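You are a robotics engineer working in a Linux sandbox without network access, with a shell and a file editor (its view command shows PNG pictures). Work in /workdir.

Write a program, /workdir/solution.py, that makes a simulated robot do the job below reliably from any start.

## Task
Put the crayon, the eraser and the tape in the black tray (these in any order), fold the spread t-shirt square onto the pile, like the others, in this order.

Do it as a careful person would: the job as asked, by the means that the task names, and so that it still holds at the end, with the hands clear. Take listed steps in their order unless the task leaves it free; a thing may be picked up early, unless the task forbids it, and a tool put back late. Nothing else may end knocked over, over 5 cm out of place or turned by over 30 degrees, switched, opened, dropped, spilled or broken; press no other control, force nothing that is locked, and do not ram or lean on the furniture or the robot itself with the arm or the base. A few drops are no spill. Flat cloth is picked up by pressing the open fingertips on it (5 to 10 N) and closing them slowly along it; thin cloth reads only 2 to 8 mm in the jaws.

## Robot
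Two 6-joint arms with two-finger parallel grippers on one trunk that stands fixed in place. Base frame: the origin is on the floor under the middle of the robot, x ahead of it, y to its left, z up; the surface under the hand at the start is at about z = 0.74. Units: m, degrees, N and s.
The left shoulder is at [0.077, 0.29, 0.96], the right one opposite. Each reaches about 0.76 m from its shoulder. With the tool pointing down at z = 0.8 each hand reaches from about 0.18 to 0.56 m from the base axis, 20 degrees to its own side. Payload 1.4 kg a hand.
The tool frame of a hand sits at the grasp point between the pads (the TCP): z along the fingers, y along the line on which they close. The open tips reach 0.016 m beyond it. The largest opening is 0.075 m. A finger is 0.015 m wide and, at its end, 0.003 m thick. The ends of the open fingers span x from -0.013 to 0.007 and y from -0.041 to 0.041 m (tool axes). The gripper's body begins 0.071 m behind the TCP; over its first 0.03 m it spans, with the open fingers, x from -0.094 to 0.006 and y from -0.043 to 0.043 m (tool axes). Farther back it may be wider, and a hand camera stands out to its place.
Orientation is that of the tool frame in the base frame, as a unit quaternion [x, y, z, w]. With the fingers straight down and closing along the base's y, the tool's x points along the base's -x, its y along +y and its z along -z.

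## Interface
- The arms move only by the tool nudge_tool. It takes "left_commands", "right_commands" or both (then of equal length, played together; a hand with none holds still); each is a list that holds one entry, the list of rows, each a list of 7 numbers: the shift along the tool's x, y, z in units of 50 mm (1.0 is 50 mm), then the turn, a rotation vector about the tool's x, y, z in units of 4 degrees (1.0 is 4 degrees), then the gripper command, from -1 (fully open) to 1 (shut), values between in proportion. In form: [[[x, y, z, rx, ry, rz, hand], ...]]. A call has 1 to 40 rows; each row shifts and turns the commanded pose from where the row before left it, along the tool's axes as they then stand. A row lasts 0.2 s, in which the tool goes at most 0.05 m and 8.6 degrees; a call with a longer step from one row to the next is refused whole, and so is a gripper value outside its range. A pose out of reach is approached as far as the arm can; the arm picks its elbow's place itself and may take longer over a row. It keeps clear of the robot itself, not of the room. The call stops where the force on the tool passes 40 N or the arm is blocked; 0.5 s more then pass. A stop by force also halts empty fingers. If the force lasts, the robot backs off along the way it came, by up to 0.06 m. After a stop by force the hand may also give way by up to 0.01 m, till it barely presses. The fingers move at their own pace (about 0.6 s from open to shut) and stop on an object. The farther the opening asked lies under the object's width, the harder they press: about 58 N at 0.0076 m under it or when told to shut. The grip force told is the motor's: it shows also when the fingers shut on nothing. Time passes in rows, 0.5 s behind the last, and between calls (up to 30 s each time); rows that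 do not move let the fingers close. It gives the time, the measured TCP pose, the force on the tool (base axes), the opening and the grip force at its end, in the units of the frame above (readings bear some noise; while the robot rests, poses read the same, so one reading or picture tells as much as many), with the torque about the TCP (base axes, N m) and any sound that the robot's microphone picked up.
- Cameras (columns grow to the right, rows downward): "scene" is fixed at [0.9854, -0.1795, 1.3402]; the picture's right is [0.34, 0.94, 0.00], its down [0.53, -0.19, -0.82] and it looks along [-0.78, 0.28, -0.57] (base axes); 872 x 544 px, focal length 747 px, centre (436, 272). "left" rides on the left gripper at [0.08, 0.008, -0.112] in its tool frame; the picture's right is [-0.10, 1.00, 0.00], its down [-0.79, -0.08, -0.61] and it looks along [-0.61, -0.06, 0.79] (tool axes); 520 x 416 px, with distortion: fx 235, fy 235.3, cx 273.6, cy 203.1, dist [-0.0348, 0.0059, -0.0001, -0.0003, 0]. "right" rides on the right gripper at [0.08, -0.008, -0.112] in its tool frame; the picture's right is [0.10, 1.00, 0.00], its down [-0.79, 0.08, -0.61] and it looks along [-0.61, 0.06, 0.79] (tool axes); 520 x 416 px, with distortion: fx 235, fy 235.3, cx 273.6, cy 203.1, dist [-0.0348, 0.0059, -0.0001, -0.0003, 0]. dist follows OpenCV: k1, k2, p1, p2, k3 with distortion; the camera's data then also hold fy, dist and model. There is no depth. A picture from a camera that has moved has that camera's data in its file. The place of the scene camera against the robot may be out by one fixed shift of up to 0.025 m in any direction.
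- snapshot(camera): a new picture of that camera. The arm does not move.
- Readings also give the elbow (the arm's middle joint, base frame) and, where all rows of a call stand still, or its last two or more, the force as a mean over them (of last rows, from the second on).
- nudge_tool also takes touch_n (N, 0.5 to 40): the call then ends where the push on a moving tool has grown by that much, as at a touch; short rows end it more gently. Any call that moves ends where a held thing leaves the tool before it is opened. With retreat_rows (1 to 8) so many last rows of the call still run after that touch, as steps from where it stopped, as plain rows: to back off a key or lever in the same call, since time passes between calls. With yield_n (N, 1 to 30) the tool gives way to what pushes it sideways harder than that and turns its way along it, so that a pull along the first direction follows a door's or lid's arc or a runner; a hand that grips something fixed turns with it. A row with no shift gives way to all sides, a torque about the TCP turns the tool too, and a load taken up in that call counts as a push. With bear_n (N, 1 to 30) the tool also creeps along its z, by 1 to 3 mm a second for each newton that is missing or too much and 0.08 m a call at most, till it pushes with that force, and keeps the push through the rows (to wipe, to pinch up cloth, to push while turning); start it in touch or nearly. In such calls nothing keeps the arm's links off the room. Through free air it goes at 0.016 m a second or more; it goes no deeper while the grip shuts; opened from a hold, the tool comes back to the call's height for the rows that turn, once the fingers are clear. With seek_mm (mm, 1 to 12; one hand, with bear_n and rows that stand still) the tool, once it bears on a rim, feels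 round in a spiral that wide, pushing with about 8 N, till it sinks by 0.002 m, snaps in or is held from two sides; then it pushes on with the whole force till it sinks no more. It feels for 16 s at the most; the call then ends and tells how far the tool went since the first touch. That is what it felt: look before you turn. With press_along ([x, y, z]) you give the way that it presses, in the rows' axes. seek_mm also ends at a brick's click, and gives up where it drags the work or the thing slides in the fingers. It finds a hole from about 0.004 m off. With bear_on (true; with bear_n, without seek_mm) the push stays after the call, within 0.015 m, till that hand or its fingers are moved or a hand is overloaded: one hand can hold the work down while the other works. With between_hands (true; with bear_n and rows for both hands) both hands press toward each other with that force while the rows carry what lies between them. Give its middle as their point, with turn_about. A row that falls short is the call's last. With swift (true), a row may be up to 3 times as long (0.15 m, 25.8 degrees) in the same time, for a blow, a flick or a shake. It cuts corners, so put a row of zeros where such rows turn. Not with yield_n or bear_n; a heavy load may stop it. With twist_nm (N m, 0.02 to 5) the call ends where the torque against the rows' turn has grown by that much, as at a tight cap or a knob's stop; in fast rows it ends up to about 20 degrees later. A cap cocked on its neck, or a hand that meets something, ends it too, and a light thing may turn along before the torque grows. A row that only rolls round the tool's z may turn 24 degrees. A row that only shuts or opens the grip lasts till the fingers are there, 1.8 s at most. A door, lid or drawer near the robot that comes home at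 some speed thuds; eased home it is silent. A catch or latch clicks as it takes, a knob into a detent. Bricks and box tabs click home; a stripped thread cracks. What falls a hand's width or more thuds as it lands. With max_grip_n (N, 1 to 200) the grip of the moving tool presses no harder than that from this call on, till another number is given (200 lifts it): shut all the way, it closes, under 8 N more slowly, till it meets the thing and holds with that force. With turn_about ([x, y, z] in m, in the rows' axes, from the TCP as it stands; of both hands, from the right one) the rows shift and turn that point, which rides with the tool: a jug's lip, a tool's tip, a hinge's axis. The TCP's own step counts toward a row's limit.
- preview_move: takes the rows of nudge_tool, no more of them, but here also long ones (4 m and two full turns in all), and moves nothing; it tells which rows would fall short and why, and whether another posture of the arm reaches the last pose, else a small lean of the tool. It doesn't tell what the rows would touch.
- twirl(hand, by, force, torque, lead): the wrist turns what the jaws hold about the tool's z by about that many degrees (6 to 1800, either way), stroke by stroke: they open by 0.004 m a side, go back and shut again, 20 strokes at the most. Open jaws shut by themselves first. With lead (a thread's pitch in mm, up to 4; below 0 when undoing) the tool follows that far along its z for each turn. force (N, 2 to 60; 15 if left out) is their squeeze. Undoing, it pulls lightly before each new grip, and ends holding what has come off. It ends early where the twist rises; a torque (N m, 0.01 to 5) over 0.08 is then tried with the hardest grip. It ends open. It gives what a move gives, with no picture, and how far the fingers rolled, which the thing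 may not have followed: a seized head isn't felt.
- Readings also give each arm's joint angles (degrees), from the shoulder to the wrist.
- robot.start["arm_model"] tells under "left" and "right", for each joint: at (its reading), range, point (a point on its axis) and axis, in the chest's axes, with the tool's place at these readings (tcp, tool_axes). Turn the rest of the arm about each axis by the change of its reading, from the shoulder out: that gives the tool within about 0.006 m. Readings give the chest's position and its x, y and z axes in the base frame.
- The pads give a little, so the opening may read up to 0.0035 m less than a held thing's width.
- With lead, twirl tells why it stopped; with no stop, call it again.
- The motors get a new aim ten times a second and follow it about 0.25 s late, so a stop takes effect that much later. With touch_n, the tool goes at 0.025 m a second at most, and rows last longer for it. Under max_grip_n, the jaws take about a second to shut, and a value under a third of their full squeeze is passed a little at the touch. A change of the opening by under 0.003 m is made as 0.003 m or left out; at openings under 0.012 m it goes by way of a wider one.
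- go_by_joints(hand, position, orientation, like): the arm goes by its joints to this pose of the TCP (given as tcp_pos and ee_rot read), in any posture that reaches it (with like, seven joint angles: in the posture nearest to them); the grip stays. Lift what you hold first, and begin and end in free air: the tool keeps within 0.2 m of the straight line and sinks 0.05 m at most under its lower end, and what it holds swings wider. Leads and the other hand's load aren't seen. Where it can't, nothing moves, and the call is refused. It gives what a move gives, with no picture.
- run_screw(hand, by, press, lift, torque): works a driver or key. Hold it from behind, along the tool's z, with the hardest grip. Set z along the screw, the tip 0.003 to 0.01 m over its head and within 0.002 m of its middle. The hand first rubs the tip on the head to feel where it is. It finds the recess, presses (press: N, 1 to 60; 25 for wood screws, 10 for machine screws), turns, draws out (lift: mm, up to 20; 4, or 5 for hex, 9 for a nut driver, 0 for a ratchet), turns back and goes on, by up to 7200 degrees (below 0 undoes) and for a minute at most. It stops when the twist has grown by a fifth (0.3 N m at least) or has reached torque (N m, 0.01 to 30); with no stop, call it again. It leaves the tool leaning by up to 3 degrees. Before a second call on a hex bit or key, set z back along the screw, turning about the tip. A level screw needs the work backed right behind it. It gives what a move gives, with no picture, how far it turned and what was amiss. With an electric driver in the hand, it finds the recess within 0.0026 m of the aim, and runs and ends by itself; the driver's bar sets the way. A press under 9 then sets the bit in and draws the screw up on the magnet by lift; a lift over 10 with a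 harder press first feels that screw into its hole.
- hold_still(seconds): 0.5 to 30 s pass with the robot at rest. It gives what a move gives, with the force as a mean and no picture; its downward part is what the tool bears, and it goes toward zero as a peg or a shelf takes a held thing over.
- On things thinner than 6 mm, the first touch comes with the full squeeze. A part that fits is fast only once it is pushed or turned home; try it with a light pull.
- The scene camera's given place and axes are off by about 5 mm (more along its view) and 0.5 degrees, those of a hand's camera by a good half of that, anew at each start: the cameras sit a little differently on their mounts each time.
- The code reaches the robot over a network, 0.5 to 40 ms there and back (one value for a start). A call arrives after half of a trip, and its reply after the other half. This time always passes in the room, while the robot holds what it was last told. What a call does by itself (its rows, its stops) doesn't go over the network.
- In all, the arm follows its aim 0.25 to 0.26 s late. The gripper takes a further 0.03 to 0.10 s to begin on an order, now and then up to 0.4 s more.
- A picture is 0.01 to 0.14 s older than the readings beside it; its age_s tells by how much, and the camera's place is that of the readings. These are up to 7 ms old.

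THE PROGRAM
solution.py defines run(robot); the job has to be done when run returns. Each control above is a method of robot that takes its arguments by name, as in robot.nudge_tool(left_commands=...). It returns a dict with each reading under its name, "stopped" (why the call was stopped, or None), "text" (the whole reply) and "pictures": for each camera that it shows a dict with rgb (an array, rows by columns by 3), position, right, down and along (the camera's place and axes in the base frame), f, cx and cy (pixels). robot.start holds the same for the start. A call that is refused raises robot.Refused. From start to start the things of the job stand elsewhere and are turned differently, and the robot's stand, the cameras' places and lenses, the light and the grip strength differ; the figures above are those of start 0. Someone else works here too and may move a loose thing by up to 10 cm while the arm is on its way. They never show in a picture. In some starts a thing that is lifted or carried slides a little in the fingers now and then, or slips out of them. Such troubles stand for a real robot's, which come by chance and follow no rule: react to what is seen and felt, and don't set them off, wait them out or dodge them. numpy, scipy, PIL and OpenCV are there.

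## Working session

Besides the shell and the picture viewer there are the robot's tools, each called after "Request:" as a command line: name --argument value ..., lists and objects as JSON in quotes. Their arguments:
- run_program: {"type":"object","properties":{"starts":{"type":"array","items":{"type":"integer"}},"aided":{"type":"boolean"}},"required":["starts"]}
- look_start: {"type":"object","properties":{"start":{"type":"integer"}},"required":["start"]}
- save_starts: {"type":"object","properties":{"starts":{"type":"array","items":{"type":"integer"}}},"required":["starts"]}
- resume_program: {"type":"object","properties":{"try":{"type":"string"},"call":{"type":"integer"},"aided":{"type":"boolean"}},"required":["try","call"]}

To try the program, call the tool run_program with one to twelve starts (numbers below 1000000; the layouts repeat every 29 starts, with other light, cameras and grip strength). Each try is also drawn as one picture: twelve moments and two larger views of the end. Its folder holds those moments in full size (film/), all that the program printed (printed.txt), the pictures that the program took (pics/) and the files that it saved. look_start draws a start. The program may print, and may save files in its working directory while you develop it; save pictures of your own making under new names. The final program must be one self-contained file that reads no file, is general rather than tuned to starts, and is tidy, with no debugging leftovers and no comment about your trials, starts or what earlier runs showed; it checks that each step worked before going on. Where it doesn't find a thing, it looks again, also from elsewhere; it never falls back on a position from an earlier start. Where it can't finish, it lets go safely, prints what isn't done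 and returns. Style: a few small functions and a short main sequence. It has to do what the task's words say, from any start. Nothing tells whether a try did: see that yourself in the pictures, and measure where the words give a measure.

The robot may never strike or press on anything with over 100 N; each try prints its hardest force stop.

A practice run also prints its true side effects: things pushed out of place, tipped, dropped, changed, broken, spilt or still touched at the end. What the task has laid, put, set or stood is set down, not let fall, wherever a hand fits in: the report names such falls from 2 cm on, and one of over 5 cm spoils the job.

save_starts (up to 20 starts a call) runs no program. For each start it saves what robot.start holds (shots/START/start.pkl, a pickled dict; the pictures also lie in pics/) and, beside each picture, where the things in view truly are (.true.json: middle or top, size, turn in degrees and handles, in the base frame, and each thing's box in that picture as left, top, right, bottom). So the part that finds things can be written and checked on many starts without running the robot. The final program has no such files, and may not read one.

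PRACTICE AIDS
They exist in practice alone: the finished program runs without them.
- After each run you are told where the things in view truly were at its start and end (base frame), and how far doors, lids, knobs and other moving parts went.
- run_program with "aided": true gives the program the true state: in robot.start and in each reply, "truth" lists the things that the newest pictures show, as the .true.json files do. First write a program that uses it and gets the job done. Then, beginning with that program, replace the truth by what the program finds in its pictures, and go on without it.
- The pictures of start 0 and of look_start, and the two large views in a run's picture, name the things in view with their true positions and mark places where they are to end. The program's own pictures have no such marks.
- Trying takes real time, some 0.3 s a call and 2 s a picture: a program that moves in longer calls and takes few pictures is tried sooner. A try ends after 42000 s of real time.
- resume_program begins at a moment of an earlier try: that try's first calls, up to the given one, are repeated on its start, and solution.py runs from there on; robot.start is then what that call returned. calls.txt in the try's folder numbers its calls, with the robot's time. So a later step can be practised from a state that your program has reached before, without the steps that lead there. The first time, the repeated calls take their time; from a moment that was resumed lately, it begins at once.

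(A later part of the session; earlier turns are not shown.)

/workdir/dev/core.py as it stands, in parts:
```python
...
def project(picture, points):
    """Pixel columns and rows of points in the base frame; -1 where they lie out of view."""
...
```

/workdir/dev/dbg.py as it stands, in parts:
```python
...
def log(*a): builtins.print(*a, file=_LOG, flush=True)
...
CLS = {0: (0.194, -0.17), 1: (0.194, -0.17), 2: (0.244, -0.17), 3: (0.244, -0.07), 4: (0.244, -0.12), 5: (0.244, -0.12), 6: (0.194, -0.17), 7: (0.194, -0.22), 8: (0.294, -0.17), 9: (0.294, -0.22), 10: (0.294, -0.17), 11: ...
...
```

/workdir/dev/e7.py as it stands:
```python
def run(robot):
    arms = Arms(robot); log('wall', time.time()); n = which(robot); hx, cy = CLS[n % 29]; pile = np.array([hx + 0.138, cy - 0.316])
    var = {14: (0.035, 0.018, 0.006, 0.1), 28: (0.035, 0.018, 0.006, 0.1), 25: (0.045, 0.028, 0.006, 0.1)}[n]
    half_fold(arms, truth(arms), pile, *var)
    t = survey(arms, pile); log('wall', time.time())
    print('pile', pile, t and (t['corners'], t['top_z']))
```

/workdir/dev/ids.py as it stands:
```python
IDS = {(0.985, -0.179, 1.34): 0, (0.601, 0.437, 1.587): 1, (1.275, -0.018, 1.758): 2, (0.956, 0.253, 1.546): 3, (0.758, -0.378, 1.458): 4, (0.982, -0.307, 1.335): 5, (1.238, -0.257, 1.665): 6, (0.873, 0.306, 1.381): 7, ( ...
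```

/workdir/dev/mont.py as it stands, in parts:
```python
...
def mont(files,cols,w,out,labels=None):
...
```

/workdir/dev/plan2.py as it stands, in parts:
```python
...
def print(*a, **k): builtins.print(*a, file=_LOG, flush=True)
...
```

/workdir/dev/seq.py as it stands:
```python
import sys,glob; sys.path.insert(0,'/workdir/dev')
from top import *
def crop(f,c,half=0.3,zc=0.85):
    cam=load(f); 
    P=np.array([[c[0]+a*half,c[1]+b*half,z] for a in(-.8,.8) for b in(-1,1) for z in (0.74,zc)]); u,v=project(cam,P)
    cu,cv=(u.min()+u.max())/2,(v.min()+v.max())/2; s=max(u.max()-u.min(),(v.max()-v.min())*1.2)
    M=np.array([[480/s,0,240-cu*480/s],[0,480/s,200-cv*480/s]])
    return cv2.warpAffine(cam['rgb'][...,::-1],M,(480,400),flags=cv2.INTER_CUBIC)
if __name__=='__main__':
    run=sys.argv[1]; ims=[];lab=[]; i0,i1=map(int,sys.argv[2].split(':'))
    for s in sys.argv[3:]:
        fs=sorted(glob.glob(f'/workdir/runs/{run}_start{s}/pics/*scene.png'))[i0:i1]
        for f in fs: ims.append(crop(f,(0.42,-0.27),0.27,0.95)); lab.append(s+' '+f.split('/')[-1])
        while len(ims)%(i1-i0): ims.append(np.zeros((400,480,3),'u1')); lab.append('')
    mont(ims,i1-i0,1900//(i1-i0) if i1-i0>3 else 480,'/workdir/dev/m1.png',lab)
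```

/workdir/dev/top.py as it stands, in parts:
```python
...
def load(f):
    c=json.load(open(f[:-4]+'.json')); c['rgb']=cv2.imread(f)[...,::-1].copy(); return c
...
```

```bash
cd /workdir
for d in runs/010_start14 runs/011_start28; do cut -c1-260 $d/log.txt | sed "s/'centre.*'corners/'corners/; s/ err=\[[^]]*\]//" | cut -c1-200; done; python3 - <<'E'
import sys,glob; sys.path.insert(0,'/workdir/dev')
from seq import *
ims=[];lab=[]
for d in ('010_start14','011_start28'):
    fs=sorted(glob.glob(f'/workdir/runs/{d}/pics/*scene.png'))[-6:]
    for f in fs[1:]: ims.append(crop(f,(0.42,-0.27),0.27,0.95)); lab.append(f.split('/')[-1])
    for f in sorted(glob.glob(f'/workdir/runs/{d}/pics/*t.png'))[-5:]: ims.append(cv2.imread(f)); lab.append(f.split('/')[-1])
mont(ims,5,380,'/workdir/dev/m1.png',lab)
E
```

```text
wall 1798656897.128474
   TRUTH  {'corners': [[0.649, -0.265, 0.749], [0.678, -0.055, 0.749], [0.223, 0.02, 0.749], [0.189, -0.201, 0.752]], 'top_z': 0.762, 'own_corners': [[0.21, -0.033, 0.742], [0.197, -0.144, 0.741], [0.
t=33.3 l n=10 tip=[ 0.466  -0.0205  0.7797] F=[-5.0, 4.0, 0.6] op=0.0363 gf=0.1 w=649 
t=33.3 r n=10 tip=[ 0.4302 -0.2337  0.7798] F=[0.1, 0.1, 1.3] op=0.0363 gf=0.1 w=649 
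edge left [33 33 33 33 33 32 32 32 32 32 32 32 32 31 31] offset -0.008
edge right [42 42 42 42 42 42 42 42 42 42 42 43 43 43 43] offset 0.002
t=34.7 l n=4 tip=[ 0.4626 -0.0272  0.7471] F=[-6.3, 4.3, 7.1] op=0.0363 gf=0.0 w=672 
t=34.7 r n=4 tip=[ 0.4317 -0.2361  0.7446] F=[-1.3, -0.2, 7.2] op=0.0363 gf=0.0 w=672 
t=37.9 l n=5 tip=[ 0.4619 -0.034   0.7475] F=[-4.2, 2.9, 7.8] op=0.0033 gf=37.4 w=773 max_grip_n,bear_n,press_along
t=41.5 r n=5 tip=[ 0.4315 -0.2311  0.7456] F=[3.2, 0.6, 7.7] op=0.0022 gf=36.4 w=909 max_grip_n,bear_n,press_along
   TRUTH pinched {'corners': [[0.648, -0.264, 0.75], [0.676, -0.055, 0.75], [0.226, 0.02, 0.748], [0.189, -0.2, 0.741]], 'top_z': 0.762, 'own_corners': [[0.213, -0.033, 0.742], [0.198, -0.144, 0.741],
span 0.18144421180026954 0.19946761719805753
t=44.8 l n=13 tip=[ 0.4575 -0.0354  1.045 ] F=[1.2, -0.3, -0.9] op=0.0033 gf=37.2 w=1000 
t=44.8 r n=13 tip=[ 0.433  -0.2291  1.0504] F=[-5.1, 0.5, -3.8] op=0.0022 gf=35.7 w=1000 
   TRUTH hang {'corners': [[0.444, -0.306, 0.887], [0.513, -0.01, 0.857], [0.453, 0.033, 0.873], [0.349, -0.25, 0.828]], 'top_z': 1.058, 'own_corners': [[0.432, -0.037, 0.818], [0.386, -0.26, 0.814], 
lay a 8 end [ 0.27   -0.3453] dy [0, 0, 0, 0, 0, 0, 0]
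t=47.8 l n=10 tip=[ 0.5365 -0.3086  1.0587] F=[-7.0, 7.6, 0.4] op=0.003 gf=36.7 w=1067 
t=47.8 r n=10 tip=[ 0.5602 -0.4893  1.0542] F=[4.3, -2.9, 1.2] op=0.0022 gf=35.7 w=1067 
   TRUTH start {'corners': [[0.498, -0.507, 0.815], [0.609, -0.563, 0.903], [0.608, -0.268, 0.871], [0.483, -0.274, 0.841]], 'top_z': 1.066, 'own_corners': [[0.528, -0.306, 0.824], [0.543, -0.514, 0.8
t=51.6 l n=16 tip=[ 0.2865 -0.3464  0.8206] F=[3.0, -7.4, -0.9] op=0.003 gf=36.4 w=1163 
t=51.6 r n=16 tip=[ 0.3078 -0.5237  0.8217] F=[0.2, -0.1, 1.2] op=0.0022 gf=36.2 w=1163 
   TRUTH laid {'corners': [[0.295, -0.527, 0.814], [0.496, -0.552, 0.777], [0.469, -0.286, 0.773], [0.276, -0.331, 0.795]], 'top_z': 0.835, 'own_corners': [[0.465, -0.287, 0.754], [0.49, -0.532, 0.766
t=52.7 l n=3 tip=[ 0.2736 -0.3459  0.819 ] F=[2.7, -4.9, -0.4] op=0.003 gf=35.8 w=1196 
t=52.7 r n=3 tip=[ 0.2696 -0.5264  0.8056] F=[0.5, -1.4, 1.8] op=0.0022 gf=36.2 w=1196 
   TRUTH swung {'corners': [[0.458, -0.561, 0.775], [0.503, -0.342, 0.782], [0.264, -0.33, 0.794], [0.257, -0.528, 0.797]], 'top_z': 0.827, 'own_corners': [[0.457, -0.292, 0.752], [0.478, -0.536, 0.77
t=54.1 l n=1 tip=[ 0.2741 -0.3457  0.8183] F=[-0.5, -1.1, -1.1] op=0.0252 gf=0.2 w=1236 
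t=54.1 r n=1 tip=[ 0.2694 -0.5256  0.8047] F=[-0.9, 2.6, 1.0] op=0.0252 gf=0.1 w=1236 
t=55.3 l n=3 tip=[ 0.2605 -0.3124  0.8538] F=[2.8, -8.2, -1.6] op=0.0252 gf=0.1 w=1257 
t=55.3 r n=3 tip=[ 0.2428 -0.542   0.841 ] F=[0.4, -1.0, -1.9] op=0.0252 gf=0.1 w=1257 
t=56.2 l n=2 tip=[ 0.2605 -0.3125  0.9137] F=[-0.3, 0.4, -2.6] op=0.0252 gf=0.0 w=1259 
t=56.2 r n=2 tip=[ 0.244  -0.5439  0.9004] F=[0.3, 0.6, -1.9] op=0.0252 gf=0.0 w=1259 
t=58.7 r n=9 tip=[ 0.5234 -0.4345  0.991 ] F=[0.3, 0.0, 1.2] op=0.0747 gf=0.0 w=1264 
t=58.7 l n=9 tip=[0.332  0.0463 0.9323] F=[3.4, -2.0, 1.1] op=0.0751 gf=0.1 w=1264 
   TRUTH end {'corners': [[0.267, -0.532, 0.797], [0.459, -0.561, 0.775], [0.46, -0.297, 0.776], [0.267, -0.325, 0.794]], 'top_z': 0.825, 'own_corners': [[0.455, -0.293, 0.748], [0.479, -0.537, 0.778]
wall 1798657525.4531066
wall 1798657988.9858046
   TRUTH  {'corners': [[0.65, -0.259, 0.75], [0.678, -0.049, 0.752], [0.227, 0.023, 0.743], [0.184, -0.203, 0.751]], 'top_z': 0.768, 'own_corners': [[0.217, -0.021, 0.742], [0.193, -0.153, 0.74], [0.5
t=31.2 l n=10 tip=[ 0.4645 -0.0132  0.7793] F=[-3.6, 3.5, 1.4] op=0.0358 gf=0.0 w=391 
t=31.2 r n=10 tip=[ 0.431  -0.2337  0.7776] F=[-0.4, 1.0, 1.7] op=0.036 gf=0.2 w=391 
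edge left [38 38 37 37 37 37 37 37 37 37 37 37 37 36 36] offset -0.003
edge right [56 56 56 56 56 56 56 56 56 56 56 56 56 56 56] offset 0.016
t=32.7 l n=4 tip=[ 0.4636 -0.0197  0.7468] F=[-6.5, 4.2, 9.4] op=0.0356 gf=0.1 w=408 
t=32.7 r n=4 tip=[ 0.4303 -0.2469  0.7445] F=[-2.3, 0.1, 9.0] op=0.0358 gf=0.1 w=408 
t=35.0 l n=5 tip=[ 0.4631 -0.0257  0.7481] F=[5.3, -2.8, 8.6] op=0.0034 gf=51.4 w=445 max_grip_n,bear_n,press_along
t=37.3 r n=5 tip=[ 0.43   -0.2441  0.7448] F=[-3.6, -0.3, 7.9] op=0.002 gf=51.1 w=484 max_grip_n,bear_n,press_along
   TRUTH pinched {'corners': [[0.648, -0.257, 0.754], [0.675, -0.046, 0.752], [0.23, 0.026, 0.744], [0.187, -0.199, 0.752]], 'top_z': 0.768, 'own_corners': [[0.221, -0.019, 0.742], [0.196, -0.152, 0.7
span 0.2032920768148633 0.22109934243926266
t=40.5 l n=13 tip=[ 0.4551 -0.0308  1.045 ] F=[-3.2, 1.9, -3.0] op=0.0032 gf=51.1 w=532 
t=40.5 r n=13 tip=[ 0.4332 -0.2405  1.0503] F=[-3.0, 1.3, -1.7] op=0.0018 gf=50.7 w=532 
   TRUTH hang {'corners': [[0.452, -0.298, 0.883], [0.512, 0.01, 0.867], [0.383, -0.002, 0.837], [0.373, -0.273, 0.823]], 'top_z': 1.052, 'own_corners': [[0.412, 0.007, 0.827], [0.394, -0.271, 0.816],
lay a 28 end [ 0.27   -0.4344] dy [0, 0, 0, 0, 0.002, 0.004, 0.004, 0.002, 0]
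t=46.7 l n=11 tip=[ 0.5451 -0.302   1.0573] F=[-1.4, 2.1, 0.3] op=0.0032 gf=51.4 w=606 
t=46.7 r n=11 tip=[ 0.6373 -0.4798  1.0482] F=[5.0, -1.4, 1.5] op=0.0016 gf=51.5 w=606 
   TRUTH start {'corners': [[0.587, -0.542, 0.828], [0.678, -0.535, 0.901], [0.587, -0.247, 0.873], [0.486, -0.291, 0.839]], 'top_z': 1.067, 'own_corners': [[0.522, -0.29, 0.827], [0.608, -0.538, 0.82
t=50.4 l n=15 tip=[ 0.3205 -0.4163  0.8216] F=[-1.0, 3.1, -0.2] op=0.0032 gf=50.5 w=665 
t=50.4 r n=15 tip=[ 0.414  -0.601   0.8263] F=[-2.7, 5.3, -1.6] op=0.0016 gf=50.6 w=665 
   TRUTH laid {'corners': [[0.396, -0.61, 0.793], [0.569, -0.566, 0.759], [0.439, -0.299, 0.761], [0.31, -0.409, 0.799]], 'top_z': 0.839, 'own_corners': [[0.43, -0.306, 0.751], [0.568, -0.556, 0.743],
t=52.8 l n=9 tip=[ 0.2711 -0.4347  0.8163] F=[0.7, -2.2, -2.5] op=0.0032 gf=51.0 w=709 
t=52.8 r n=9 tip=[ 0.2699 -0.637   0.8095] F=[0.1, 3.4, 1.6] op=0.0016 gf=51.6 w=709 
   TRUTH swung {'corners': [[0.469, -0.67, 0.748], [0.457, -0.364, 0.752], [0.263, -0.426, 0.791], [0.251, -0.649, 0.796]], 'top_z': 0.832, 'own_corners': [[0.464, -0.372, 0.748], [0.469, -0.67, 0.748
t=54.2 l n=1 tip=[ 0.2719 -0.4341  0.8152] F=[-1.2, 1.1, -0.6] op=0.0254 gf=0.0 w=731 
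t=54.2 r n=1 tip=[ 0.2697 -0.637   0.8091] F=[-0.3, 0.8, 0.0] op=0.0247 gf=0.1 w=731 
t=55.3 l n=3 tip=[ 0.2586 -0.3932  0.8309] F=[2.5, -7.1, -3.5] op=0.0254 gf=0.2 w=747 
t=55.3 r n=3 tip=[ 0.2431 -0.6564  0.8446] F=[0.0, 3.1, -1.2] op=0.0247 gf=0.0 w=747 
t=56.2 l n=2 tip=[ 0.2586 -0.3927  0.8922] F=[0.7, 0.1, -3.0] op=0.0254 gf=0.0 w=749 
t=56.2 r n=2 tip=[ 0.2426 -0.6572  0.9031] F=[-0.5, -5.3, -0.8] op=0.0247 gf=0.0 w=749 
t=58.9 r n=10 tip=[ 0.5177 -0.5349  0.987 ] F=[7.3, -2.2, 2.1] op=0.0747 gf=0.2 w=755 
t=58.9 l n=10 tip=[0.33   0.0455 0.9358] F=[2.6, -1.3, 0.3] op=0.0751 gf=0.0 w=755 
   TRUTH end {'corners': [[0.469, -0.67, 0.748], [0.464, -0.371, 0.748], [0.265, -0.421, 0.801], [0.257, -0.645, 0.791]], 'top_z': 0.828, 'own_corners': [[0.464, -0.371, 0.748], [0.469, -0.67, 0.748],
wall 1798658362.8650377
```

View /workdir/dev/m1.png

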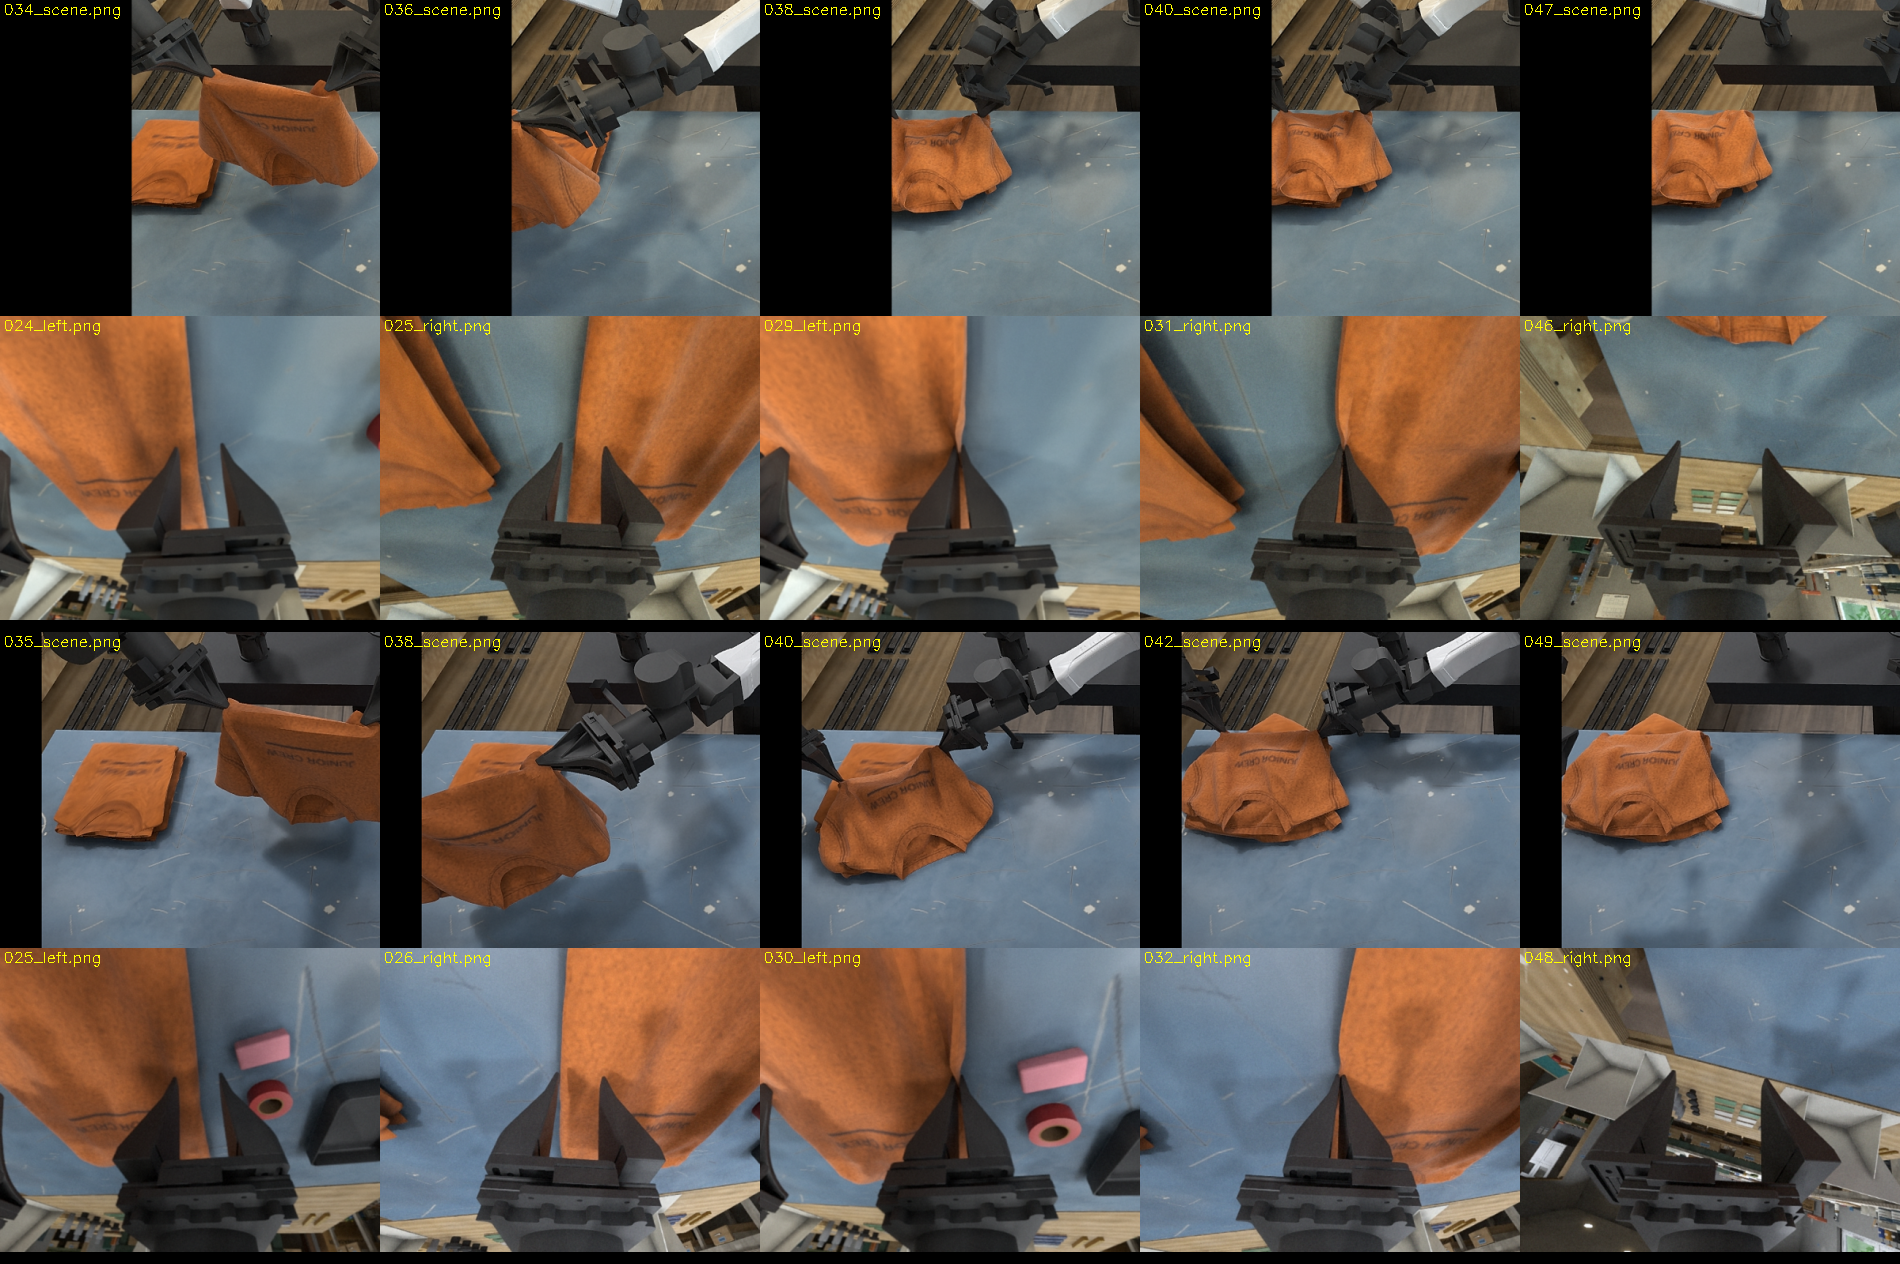

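```bash
cd /workdir
python3 - <<'E'
import re
for s in (3,25,9,20,23,14,2,7,24,28,6):
    d=f'/workdir/runs/009_start{s}'
    ts=[float(l.split()[1]) for l in open(d+'/calls.txt')]
    out=[]
    for l in open(d+'/log.txt'):
        m=re.match(r'close\s+t=([\d.]+) (\w) p=\[(.*?)\] err=\[(.*?)\].*F=\[(.*?)\] op=([\d.]+) gf=([\d.]+)',l)
        if m:
            t=float(m[1]); i=min(range(len(ts)),key=lambda k:abs(ts[k]-t))
            out.append(f"{m[2]} dt={ts[i]-ts[i-1]:.1f} z={m[3].split()[2]} Fz={m[5].split()[2]} op={m[6]} gf={m[7]}")
    print(s,' | '.join(out[2:5]), '|| step1', [o.split()[1] for o in out[:2]])
E
python3 - <<'E'
import pickle
s=pickle.load(open('/workdir/shots/3/start.pkl','rb')); print([k for k in s]); print(s['text'][:1500])
E
```

```text
3 l dt=3.6 z=0.7624 Fz=8.1 op=0.0025 gf=36.5 | r dt=3.4 z=0.7607 Fz=8.7 op=0.0021 gf=35.9 || step1 ['dt=2.4', 'dt=3.0']
25 l dt=3.2 z=0.7629 Fz=6.4 op=0.0027 gf=33.8 | r dt=3.3 z=0.7527 Fz=8.9 op=0.0021 gf=33.8 || step1 ['dt=3.1', 'dt=3.1']
9 l dt=2.6 z=0.7614 Fz=7.2 op=0.0013 gf=49.9 | r dt=2.5 z=0.7557 Fz=8.5 op=0.003 gf=49.8 | r dt=2.5 z=0.8947 Fz=-0.8 op=0.0 gf=31.4 || step1 ['dt=2.4', 'dt=2.3']
20 l dt=3.5 z=0.7607 Fz=8.4 op=0.0023 gf=36.4 | r dt=3.2 z=0.7555 Fz=11.1 op=0.0023 gf=37.1 || step1 ['dt=3.1', 'dt=3.1']
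23 l dt=3.3 z=0.7576 Fz=8.0 op=0.0033 gf=37.3 | r dt=2.8 z=0.759 Fz=6.9 op=0.0062 gf=42.1 || step1 ['dt=3.0', 'dt=3.1']
14 l dt=3.7 z=0.7592 Fz=7.8 op=0.0044 gf=38.0 | r dt=3.8 z=0.758 Fz=10.1 op=0.0059 gf=37.3 || step1 ['dt=3.0', 'dt=3.5']
2 l dt=3.2 z=0.7564 Fz=8.3 op=0.0055 gf=37.6 | r dt=2.5 z=0.7589 Fz=7.4 op=0.0066 gf=37.0 | r dt=3.1 z=0.8044 Fz=8.9 op=0.007 gf=37.9 || step1 ['dt=2.3', 'dt=2.8']
7 l dt=3.7 z=0.7617 Fz=8.7 op=0.0051 gf=35.1 | r dt=2.9 z=0.763 Fz=8.6 op=0.0058 gf=36.9 | r dt=2.9 z=0.8044 Fz=9.2 op=0.0084 gf=39.5 || step1 ['dt=3.0', 'dt=2.3']
24 l dt=3.0 z=0.7597 Fz=7.7 op=0.0047 gf=33.4 | r dt=2.5 z=0.7583 Fz=8.2 op=0.0063 gf=47.3 | r dt=3.5 z=0.7588 Fz=7.3 op=0.0052 gf=34.4 || step1 ['dt=3.0', 'dt=3.2']
28 r dt=2.7 z=0.7539 Fz=7.1 op=0.0027 gf=50.9 || step1 ['dt=2.3', 'dt=2.3']
6 r dt=4.2 z=0.7555 Fz=6.7 op=0.0032 gf=36.2 || step1 ['dt=3.0', 'dt=3.0']
['stopped', 'text', 't', 'left_tcp_pos', 'left_ee_rot', 'left_ft_force', 'left_wrist_torque', 'left_opening', 'left_grip_force', 'left_joint angles', 'left_elbow', 'right_tcp_pos', 'right_ee_rot', 'right_ft_force', 'right_wrist_torque', 'right_opening', 'right_grip_force', 'right_joint angles', 'right_elbow', 'chest position', 'chest axes', 'pictures', 'arm_model']
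t: 0.0
left_tcp_pos: [0.2803, 0.2794, 1.0067]
left_ee_rot: [0.003, 1.0, 0.002, 0.001]
left_ft_force: [0.0, -0.1, 0.6]
left_wrist_torque: [0.0, 0.0, -0.02]
left_opening: 0.075
left_grip_force: 0.1
left_joint angles: [4.6, -1.4, 0.0, 99.9, 81.4, 90.2, 4.3]
left_elbow: [0.0741, 0.299, 1.2241]
right_tcp_pos: [0.2724, -0.0323, 0.9525]
right_ee_rot: [-0.002, 1.0, 0.002, 0.003]
right_ft_force: [-0.3, 0.4, 0.0]
right_wrist_torque: [0.0, 0.01, 0.0]
right_opening: 0.075
right_grip_force: 0.1
right_joint angles: [46.3, 21.6, 0.0, 84.9, 73.0, 90.2, 46.1]
right_elbow: [0.1411, -0.215, 1.205]
chest position: [0.0, 0.0001, 0.96]
chest axes: [[1.0, -0.0004, 0.0], [0.0004, 1.0, 0.0], [0.0, 0.0, 1.0]]
```

```bash
cd /workdir; ls; ls dev runs
```

```text
dev
pics
runs
shots
solution.py
start0
dev:
beam.py
cls.py
col.py
core.py
dbg.py
e1.py
e2.py
e3.py
e4.py
e5.py
e6.py
e7.py
f2.py
fin.py
ids.py
lib0.py
m1.png
m2.png
mock.py
mont.py
o.png
ortho.py
p.png
plan1.py
plan2.py
reach.py
seq.py
t2.py
table.py
top.py

runs:
003_start28
004_start28
005_start20
005_start28
005_start9
006_start28
007_start28
008_start14
008_start2
008_start20
008_start24
008_start25
008_start26
009_start14
009_start2
009_start20
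009_start23
009_start24
009_start25
009_start26
009_start28
009_start3
009_start6
009_start7
009_start9
010_start14
011_start28
```

```bash
cd /workdir; cat dev/core.py; cat dev/dbg.py
```

```text
import cv2
import numpy as np
from scipy.spatial.transform import Rotation as Rot, Slerp

TABLE = 0.74
TIP = 0.012                                   # from the TCP to the fingertips
OPEN = 0.075
SHOULDER = {"left": np.array([0.06, 0.30]), "right": np.array([0.06, -0.30])}
UP = np.array([0.0, 0.0, 1.0])


class Failed(Exception):
    """A step could not be done."""


# ---------------------------------------------------------------- geometry

def unit(v):
    return np.asarray(v, float) / np.linalg.norm(v)


def heading(deg):
    return np.array([np.cos(np.radians(deg)), np.sin(np.radians(deg))])


def angle_of(v):
    return np.degrees(np.arctan2(v[1], v[0]))


def at(xy, z):
    return np.array([xy[0], xy[1], z])


def tool(yaw=0.0, pitch=0.0, roll=0.0, spin=0.0):
    """Fingers down. Pitch swings the tips along the yaw's heading, roll to its left; spin is about the fingers."""
    down = Rot.from_quat([0, 1, 0, 0]) * Rot.from_euler("z", spin, degrees=True)
    return Rot.from_euler("ZYX", [yaw, -pitch, roll], degrees=True) * down


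def reachable(hand, tip, turns):
    """For each tool orientation: can the arm put its fingertips at tip, with its joints clear of their ends?"""
    axes = turns.as_matrix().reshape(-1, 3, 3)
    x, z = axes[:, :, 0], axes[:, :, 2]
    wrist = tip - (0.1665 + TIP) * z - 0.044 * x
    out = wrist[:, :2] - SHOULDER[hand]
    radius = np.linalg.norm(out, axis=1)
    out = np.c_[out / radius[:, None], np.zeros(len(out))]
    pitch = np.arctan2((z * out).sum(1), z[:, 2]) % (2 * np.pi)
    r, h = radius - 0.02 - 0.074 * np.sin(pitch), wrist[:, 2] - 0.96 - 0.074 * np.cos(pitch)
    bend = np.arccos(np.clip((r * r + h * h - 0.264 ** 2 - 0.2523 ** 2) / (2 * 0.264 * 0.2523), -1, 1))
    upper = np.arctan2(r, h) - np.arctan2(0.2523 * np.sin(bend), 0.264 + 0.2523 * np.cos(bend))
    wrist_pitch = np.degrees(pitch - upper - bend) - 13.8
    level = np.cos(pitch)[:, None] * out - np.sin(pitch)[:, None] * UP
    wrist_roll = np.degrees(np.arctan2((np.cross(level, x) * z).sum(1), (level * x).sum(1)))
    wrist_yaw = np.degrees(np.arcsin(np.clip((np.cross(UP, out) * z).sum(1), -1, 1)))
    return ((bend > np.radians(14)) & (bend < np.radians(155)) & (np.abs(wrist_pitch) < 84)
            & (np.abs(wrist_yaw) < 80) & (np.abs(wrist_roll) < 114))


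def leaned(hand, tip, turn, axis=None, most=90):
    """The orientation, leaned just as far as the arm needs (about the given axis, or any level one); None if no lean will do."""
    if reachable(hand, tip, turn)[0]:
        return turn
    steps = np.arange(-most, most + 1, 1 if axis is not None or most < 30 else 2)
    leans = np.outer(steps, axis) if axis is not None else np.array([[a, b, 0] for a in steps for b in steps])
    turns = Rot.from_rotvec(leans[np.argsort(np.linalg.norm(leans, axis=1))], degrees=True) * turn
    good = np.flatnonzero(reachable(hand, tip, turns))
    return turns[int(good[0])] if len(good) else None


# ---------------------------------------------------------------- moving

class Arms:
    """Both arms, steered by fingertip poses in the base frame."""

    def __init__(self, robot):
        self.robot, self.now = robot, robot.start
        self.aim = {hand: self.pose(hand) for hand in SHOULDER}
        self.gap = {hand: min(OPEN, self.opening(hand)) for hand in SHOULDER}

    def pose(self, hand):
        turn = Rot.from_quat(self.now[hand + "_ee_rot"])
        return np.array(self.now[hand + "_tcp_pos"]) + TIP * turn.apply(UP), turn

    def tip(self, hand):
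        return self.pose(hand)[0]

    def opening(self, hand):
        return self.now[hand + "_opening"]

    def look(self, camera):
        reply = self.robot.snapshot(camera=camera)
        self.reply = reply
        return reply["pictures"][camera]

    def play(self, paths, **options):
        """Runs rows of (tip, turn, gap) for each hand. Tells whether they all ran."""
        for first in range(0, len(next(iter(paths.values()))), 40):
            commands = {}
            for hand, path in paths.items():
                rows = []
                for tip, turn, gap in path[first:first + 40]:
                    old_tip, old = self.aim[hand]
                    shift = old.inv().apply(tip - old_tip - TIP * (turn.apply(UP) - old.apply(UP)))
                    twist = (old.inv() * turn).as_rotvec(degrees=True)
                    rows.append([*(shift / 0.05).tolist(), *(twist / 4).tolist(), round(1 - 2 * gap / OPEN, 4)])
                    self.aim[hand], self.gap[hand] = (tip, turn), gap
                commands[hand + "_commands"] = [rows]
            self.now = self.robot.nudge_tool(**commands, **options)
            cut = bool(self.now["stopped"]) or "out of reach" in self.now["text"]
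            trace(self, paths, options)
            for hand in paths:
                if cut:
                    self.aim[hand] = self.pose(hand)
                elif np.linalg.norm(self.tip(hand) - self.aim[hand][0]) > 0.005:
                    self.aim[hand] = (self.tip(hand), self.aim[hand][1])
            if cut:
                return False
        return True

    def move(self, *keys, step=0.04, **options):
        """Goes straight from key to key; a key maps hands to (tip, turn) or (tip, turn, gap)."""
        last = {hand: (*self.aim[hand], self.gap[hand]) for hand in keys[0]}
        paths = {hand: [] for hand in last}
        for key in keys:
            goals = {hand: (np.array(goal[0], float), leaned(hand, np.array(goal[0], float), goal[1]) or goal[1],
                            goal[2] if len(goal) > 2 else last[hand][2]) for hand, goal in key.items()}
            for hand, rows in straight_rows(last, goals, step).items():
                paths[hand] += rows
                last[hand] = rows[-1]
        return self.play(paths, **options)

    def shift(self, hands, by, **options):
        return self.move({hand: (self.aim[hand][0] + by, self.aim[hand][1]) for hand in hands}, **options)

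    def jaws(self, hands, gap, **options):
        return self.play({hand: [(*self.aim[hand], gap)] for hand in hands}, **options)


def straight_rows(starts, goals, step):
    """As few equal rows as keep every hand's steps short enough, each leaned into the arm's reach."""
    count = 1
    for most in (20, 20, 20, 20) + (0,) * 20:
        paths, worst = {}, 0
        for hand, (tip1, turn1, gap1) in goals.items():
            tip0, turn0, gap0 = starts[hand]
            between = Slerp([0, 1], Rot.concatenate([turn0, turn1]))
            rows = [starts[hand]]
            for t in np.arange(1, count + 1) / count:
                tip = tip0 + t * (tip1 - tip0)
                turn = leaned(hand, tip, between(t), most=most) or between(t)
                worst = max(worst, np.linalg.norm(tip - rows[-1][0]) / step,
                            np.degrees((turn * rows[-1][1].inv()).magnitude()) / 8.3)
                rows.append((tip, turn, gap0 + t * (gap1 - gap0)))
            paths[hand] = rows[1:]
        if worst <= 1:
            return paths
        count = int(np.ceil(count * (worst if count == 1 else min(worst, 1.25))))


# ---------------------------------------------------------------- seeing

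def project(picture, points):
    """Pixel columns and rows of points in the base frame; -1 where they lie out of view."""
    rays = points - np.asarray(picture["position"])
    depth = rays @ np.asarray(picture["along"])
    x, y = (rays @ np.asarray(picture[k]) / np.maximum(depth, 1e-3) for k in ("right", "down"))
    r2 = np.minimum(x * x + y * y, 4)
    k1, k2 = picture["dist"][:2] if picture.get("dist") is not None else (0, 0)
    scale = 1 + k1 * r2 + k2 * r2 * r2
    u = picture["f"] * x * scale + picture["cx"]
    v = picture.get("fy", picture["f"]) * y * scale + picture["cy"]
    return np.where(r2 < 4, u, -1).astype("f4"), np.where(r2 < 4, v, -1).astype("f4")


def colours_at(picture, points):
    return cv2.remap(cv2.GaussianBlur(picture["rgb"], (0, 0), 0.8), *project(picture, points), cv2.INTER_LINEAR)


def is_cloth(rgb):
    r, g, b = np.moveaxis(rgb.astype(float), -1, 0)
    total = r + g + b + 1
    return (total > 70) & (r - g > 0.13 * total) & (g - b > 0.07 * total) & (r - b > 0.24 * total)


def patch(centre, yaw, along, across, z):
    """A grid of points round centre: rows along the yaw's heading, columns to its left."""
    a, c = np.meshgrid(along, across, indexing="ij")
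    xy = centre[:2] + a[..., None] * heading(yaw) + c[..., None] * heading(yaw + 90)
    return np.dstack([xy, np.full(a.shape, z)])
import time, builtins
np.set_printoptions(precision=4, suppress=True, linewidth=200)
_LOG = open('log.txt', 'w'); T0 = time.time()
def log(*a): builtins.print(*a, file=_LOG, flush=True)
def trace(arms, paths, options):
    n = arms.now
    note = ' | '.join(l for l in n['text'].split('\n') if not l.startswith(('t:', 'left_', 'right_', 'chest', 'left joints allow', 'right joints allow')))
    for h in paths:
        p, R = arms.pose(h); c, C = arms.aim[h]
        log(f"t={n['t']:.1f} {h[0]} n={len(paths[h])} tip={p} err={np.round((p-c)*1000,1)} F={n[h+'_ft_force']} op={n[h+'_opening']} gf={n[h+'_grip_force']} w={time.time()-T0:.0f}", ','.join(options))
    if note: log('   NOTE', note[:400])
def truth(arms, cam='scene', tag=''):
    arms.look(cam)
    for t in arms.reply.get('truth', []):
        if t['name'] == 'orange t-shirt':
            log('   TRUTH', tag, {k: v for k, v in t.items() if k not in ('box', 'name')}); return t
CLS = {0: (0.194, -0.17), 1: (0.194, -0.17), 2: (0.244, -0.17), 3: (0.244, -0.07), 4: (0.244, -0.12), 5: (0.244, -0.12), 6: (0.194, -0.17), 7: (0.194, -0.22), 8: (0.294, -0.17), 9: (0.294, -0.22), 10: (0.294, -0.17), 11: (0.194, -0.12), 12: (0.244, -0.27), 13: (0.194, -0.22), 14: (0.244, -0.12), 15: (0.194, -0.07), 16: (0.244, -0.22), 17: (0.194, -0.22), 18: (0.294, -0.17), 19: (0.244, -0.12), 20: (0.194, -0.12), 21: (0.244, -0.17), 22: (0.244, -0.27), 23: (0.194, -0.17), 24: (0.194, -0.07), 25: (0.244, -0.17), 26: (0.194, -0.07), 27: (0.294, -0.12), 28: (0.244, -0.22)}
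def which(robot): return IDS[tuple(round(v, 3) for v in robot.start['pictures']['scene']['position'])]
def quad(t):
    c = np.array(t['corners'])[:, :2]; c = c[np.argsort(c[:, 0])]
    return c[:2][np.argsort(-c[:2, 1])], c[2:][np.argsort(-c[2:, 1])]
def midline(t, u=0.245):
    hem, sh = quad(t); e = unit(sh.mean(0) - hem.mean(0))
    f = lambda s: hem[s] + (sh[s] - hem[s]) * (u - (hem[s] - hem.mean(0)) @ e) / ((sh[s] - hem[s]) @ e)
    return f(0), f(1), angle_of(e)
```

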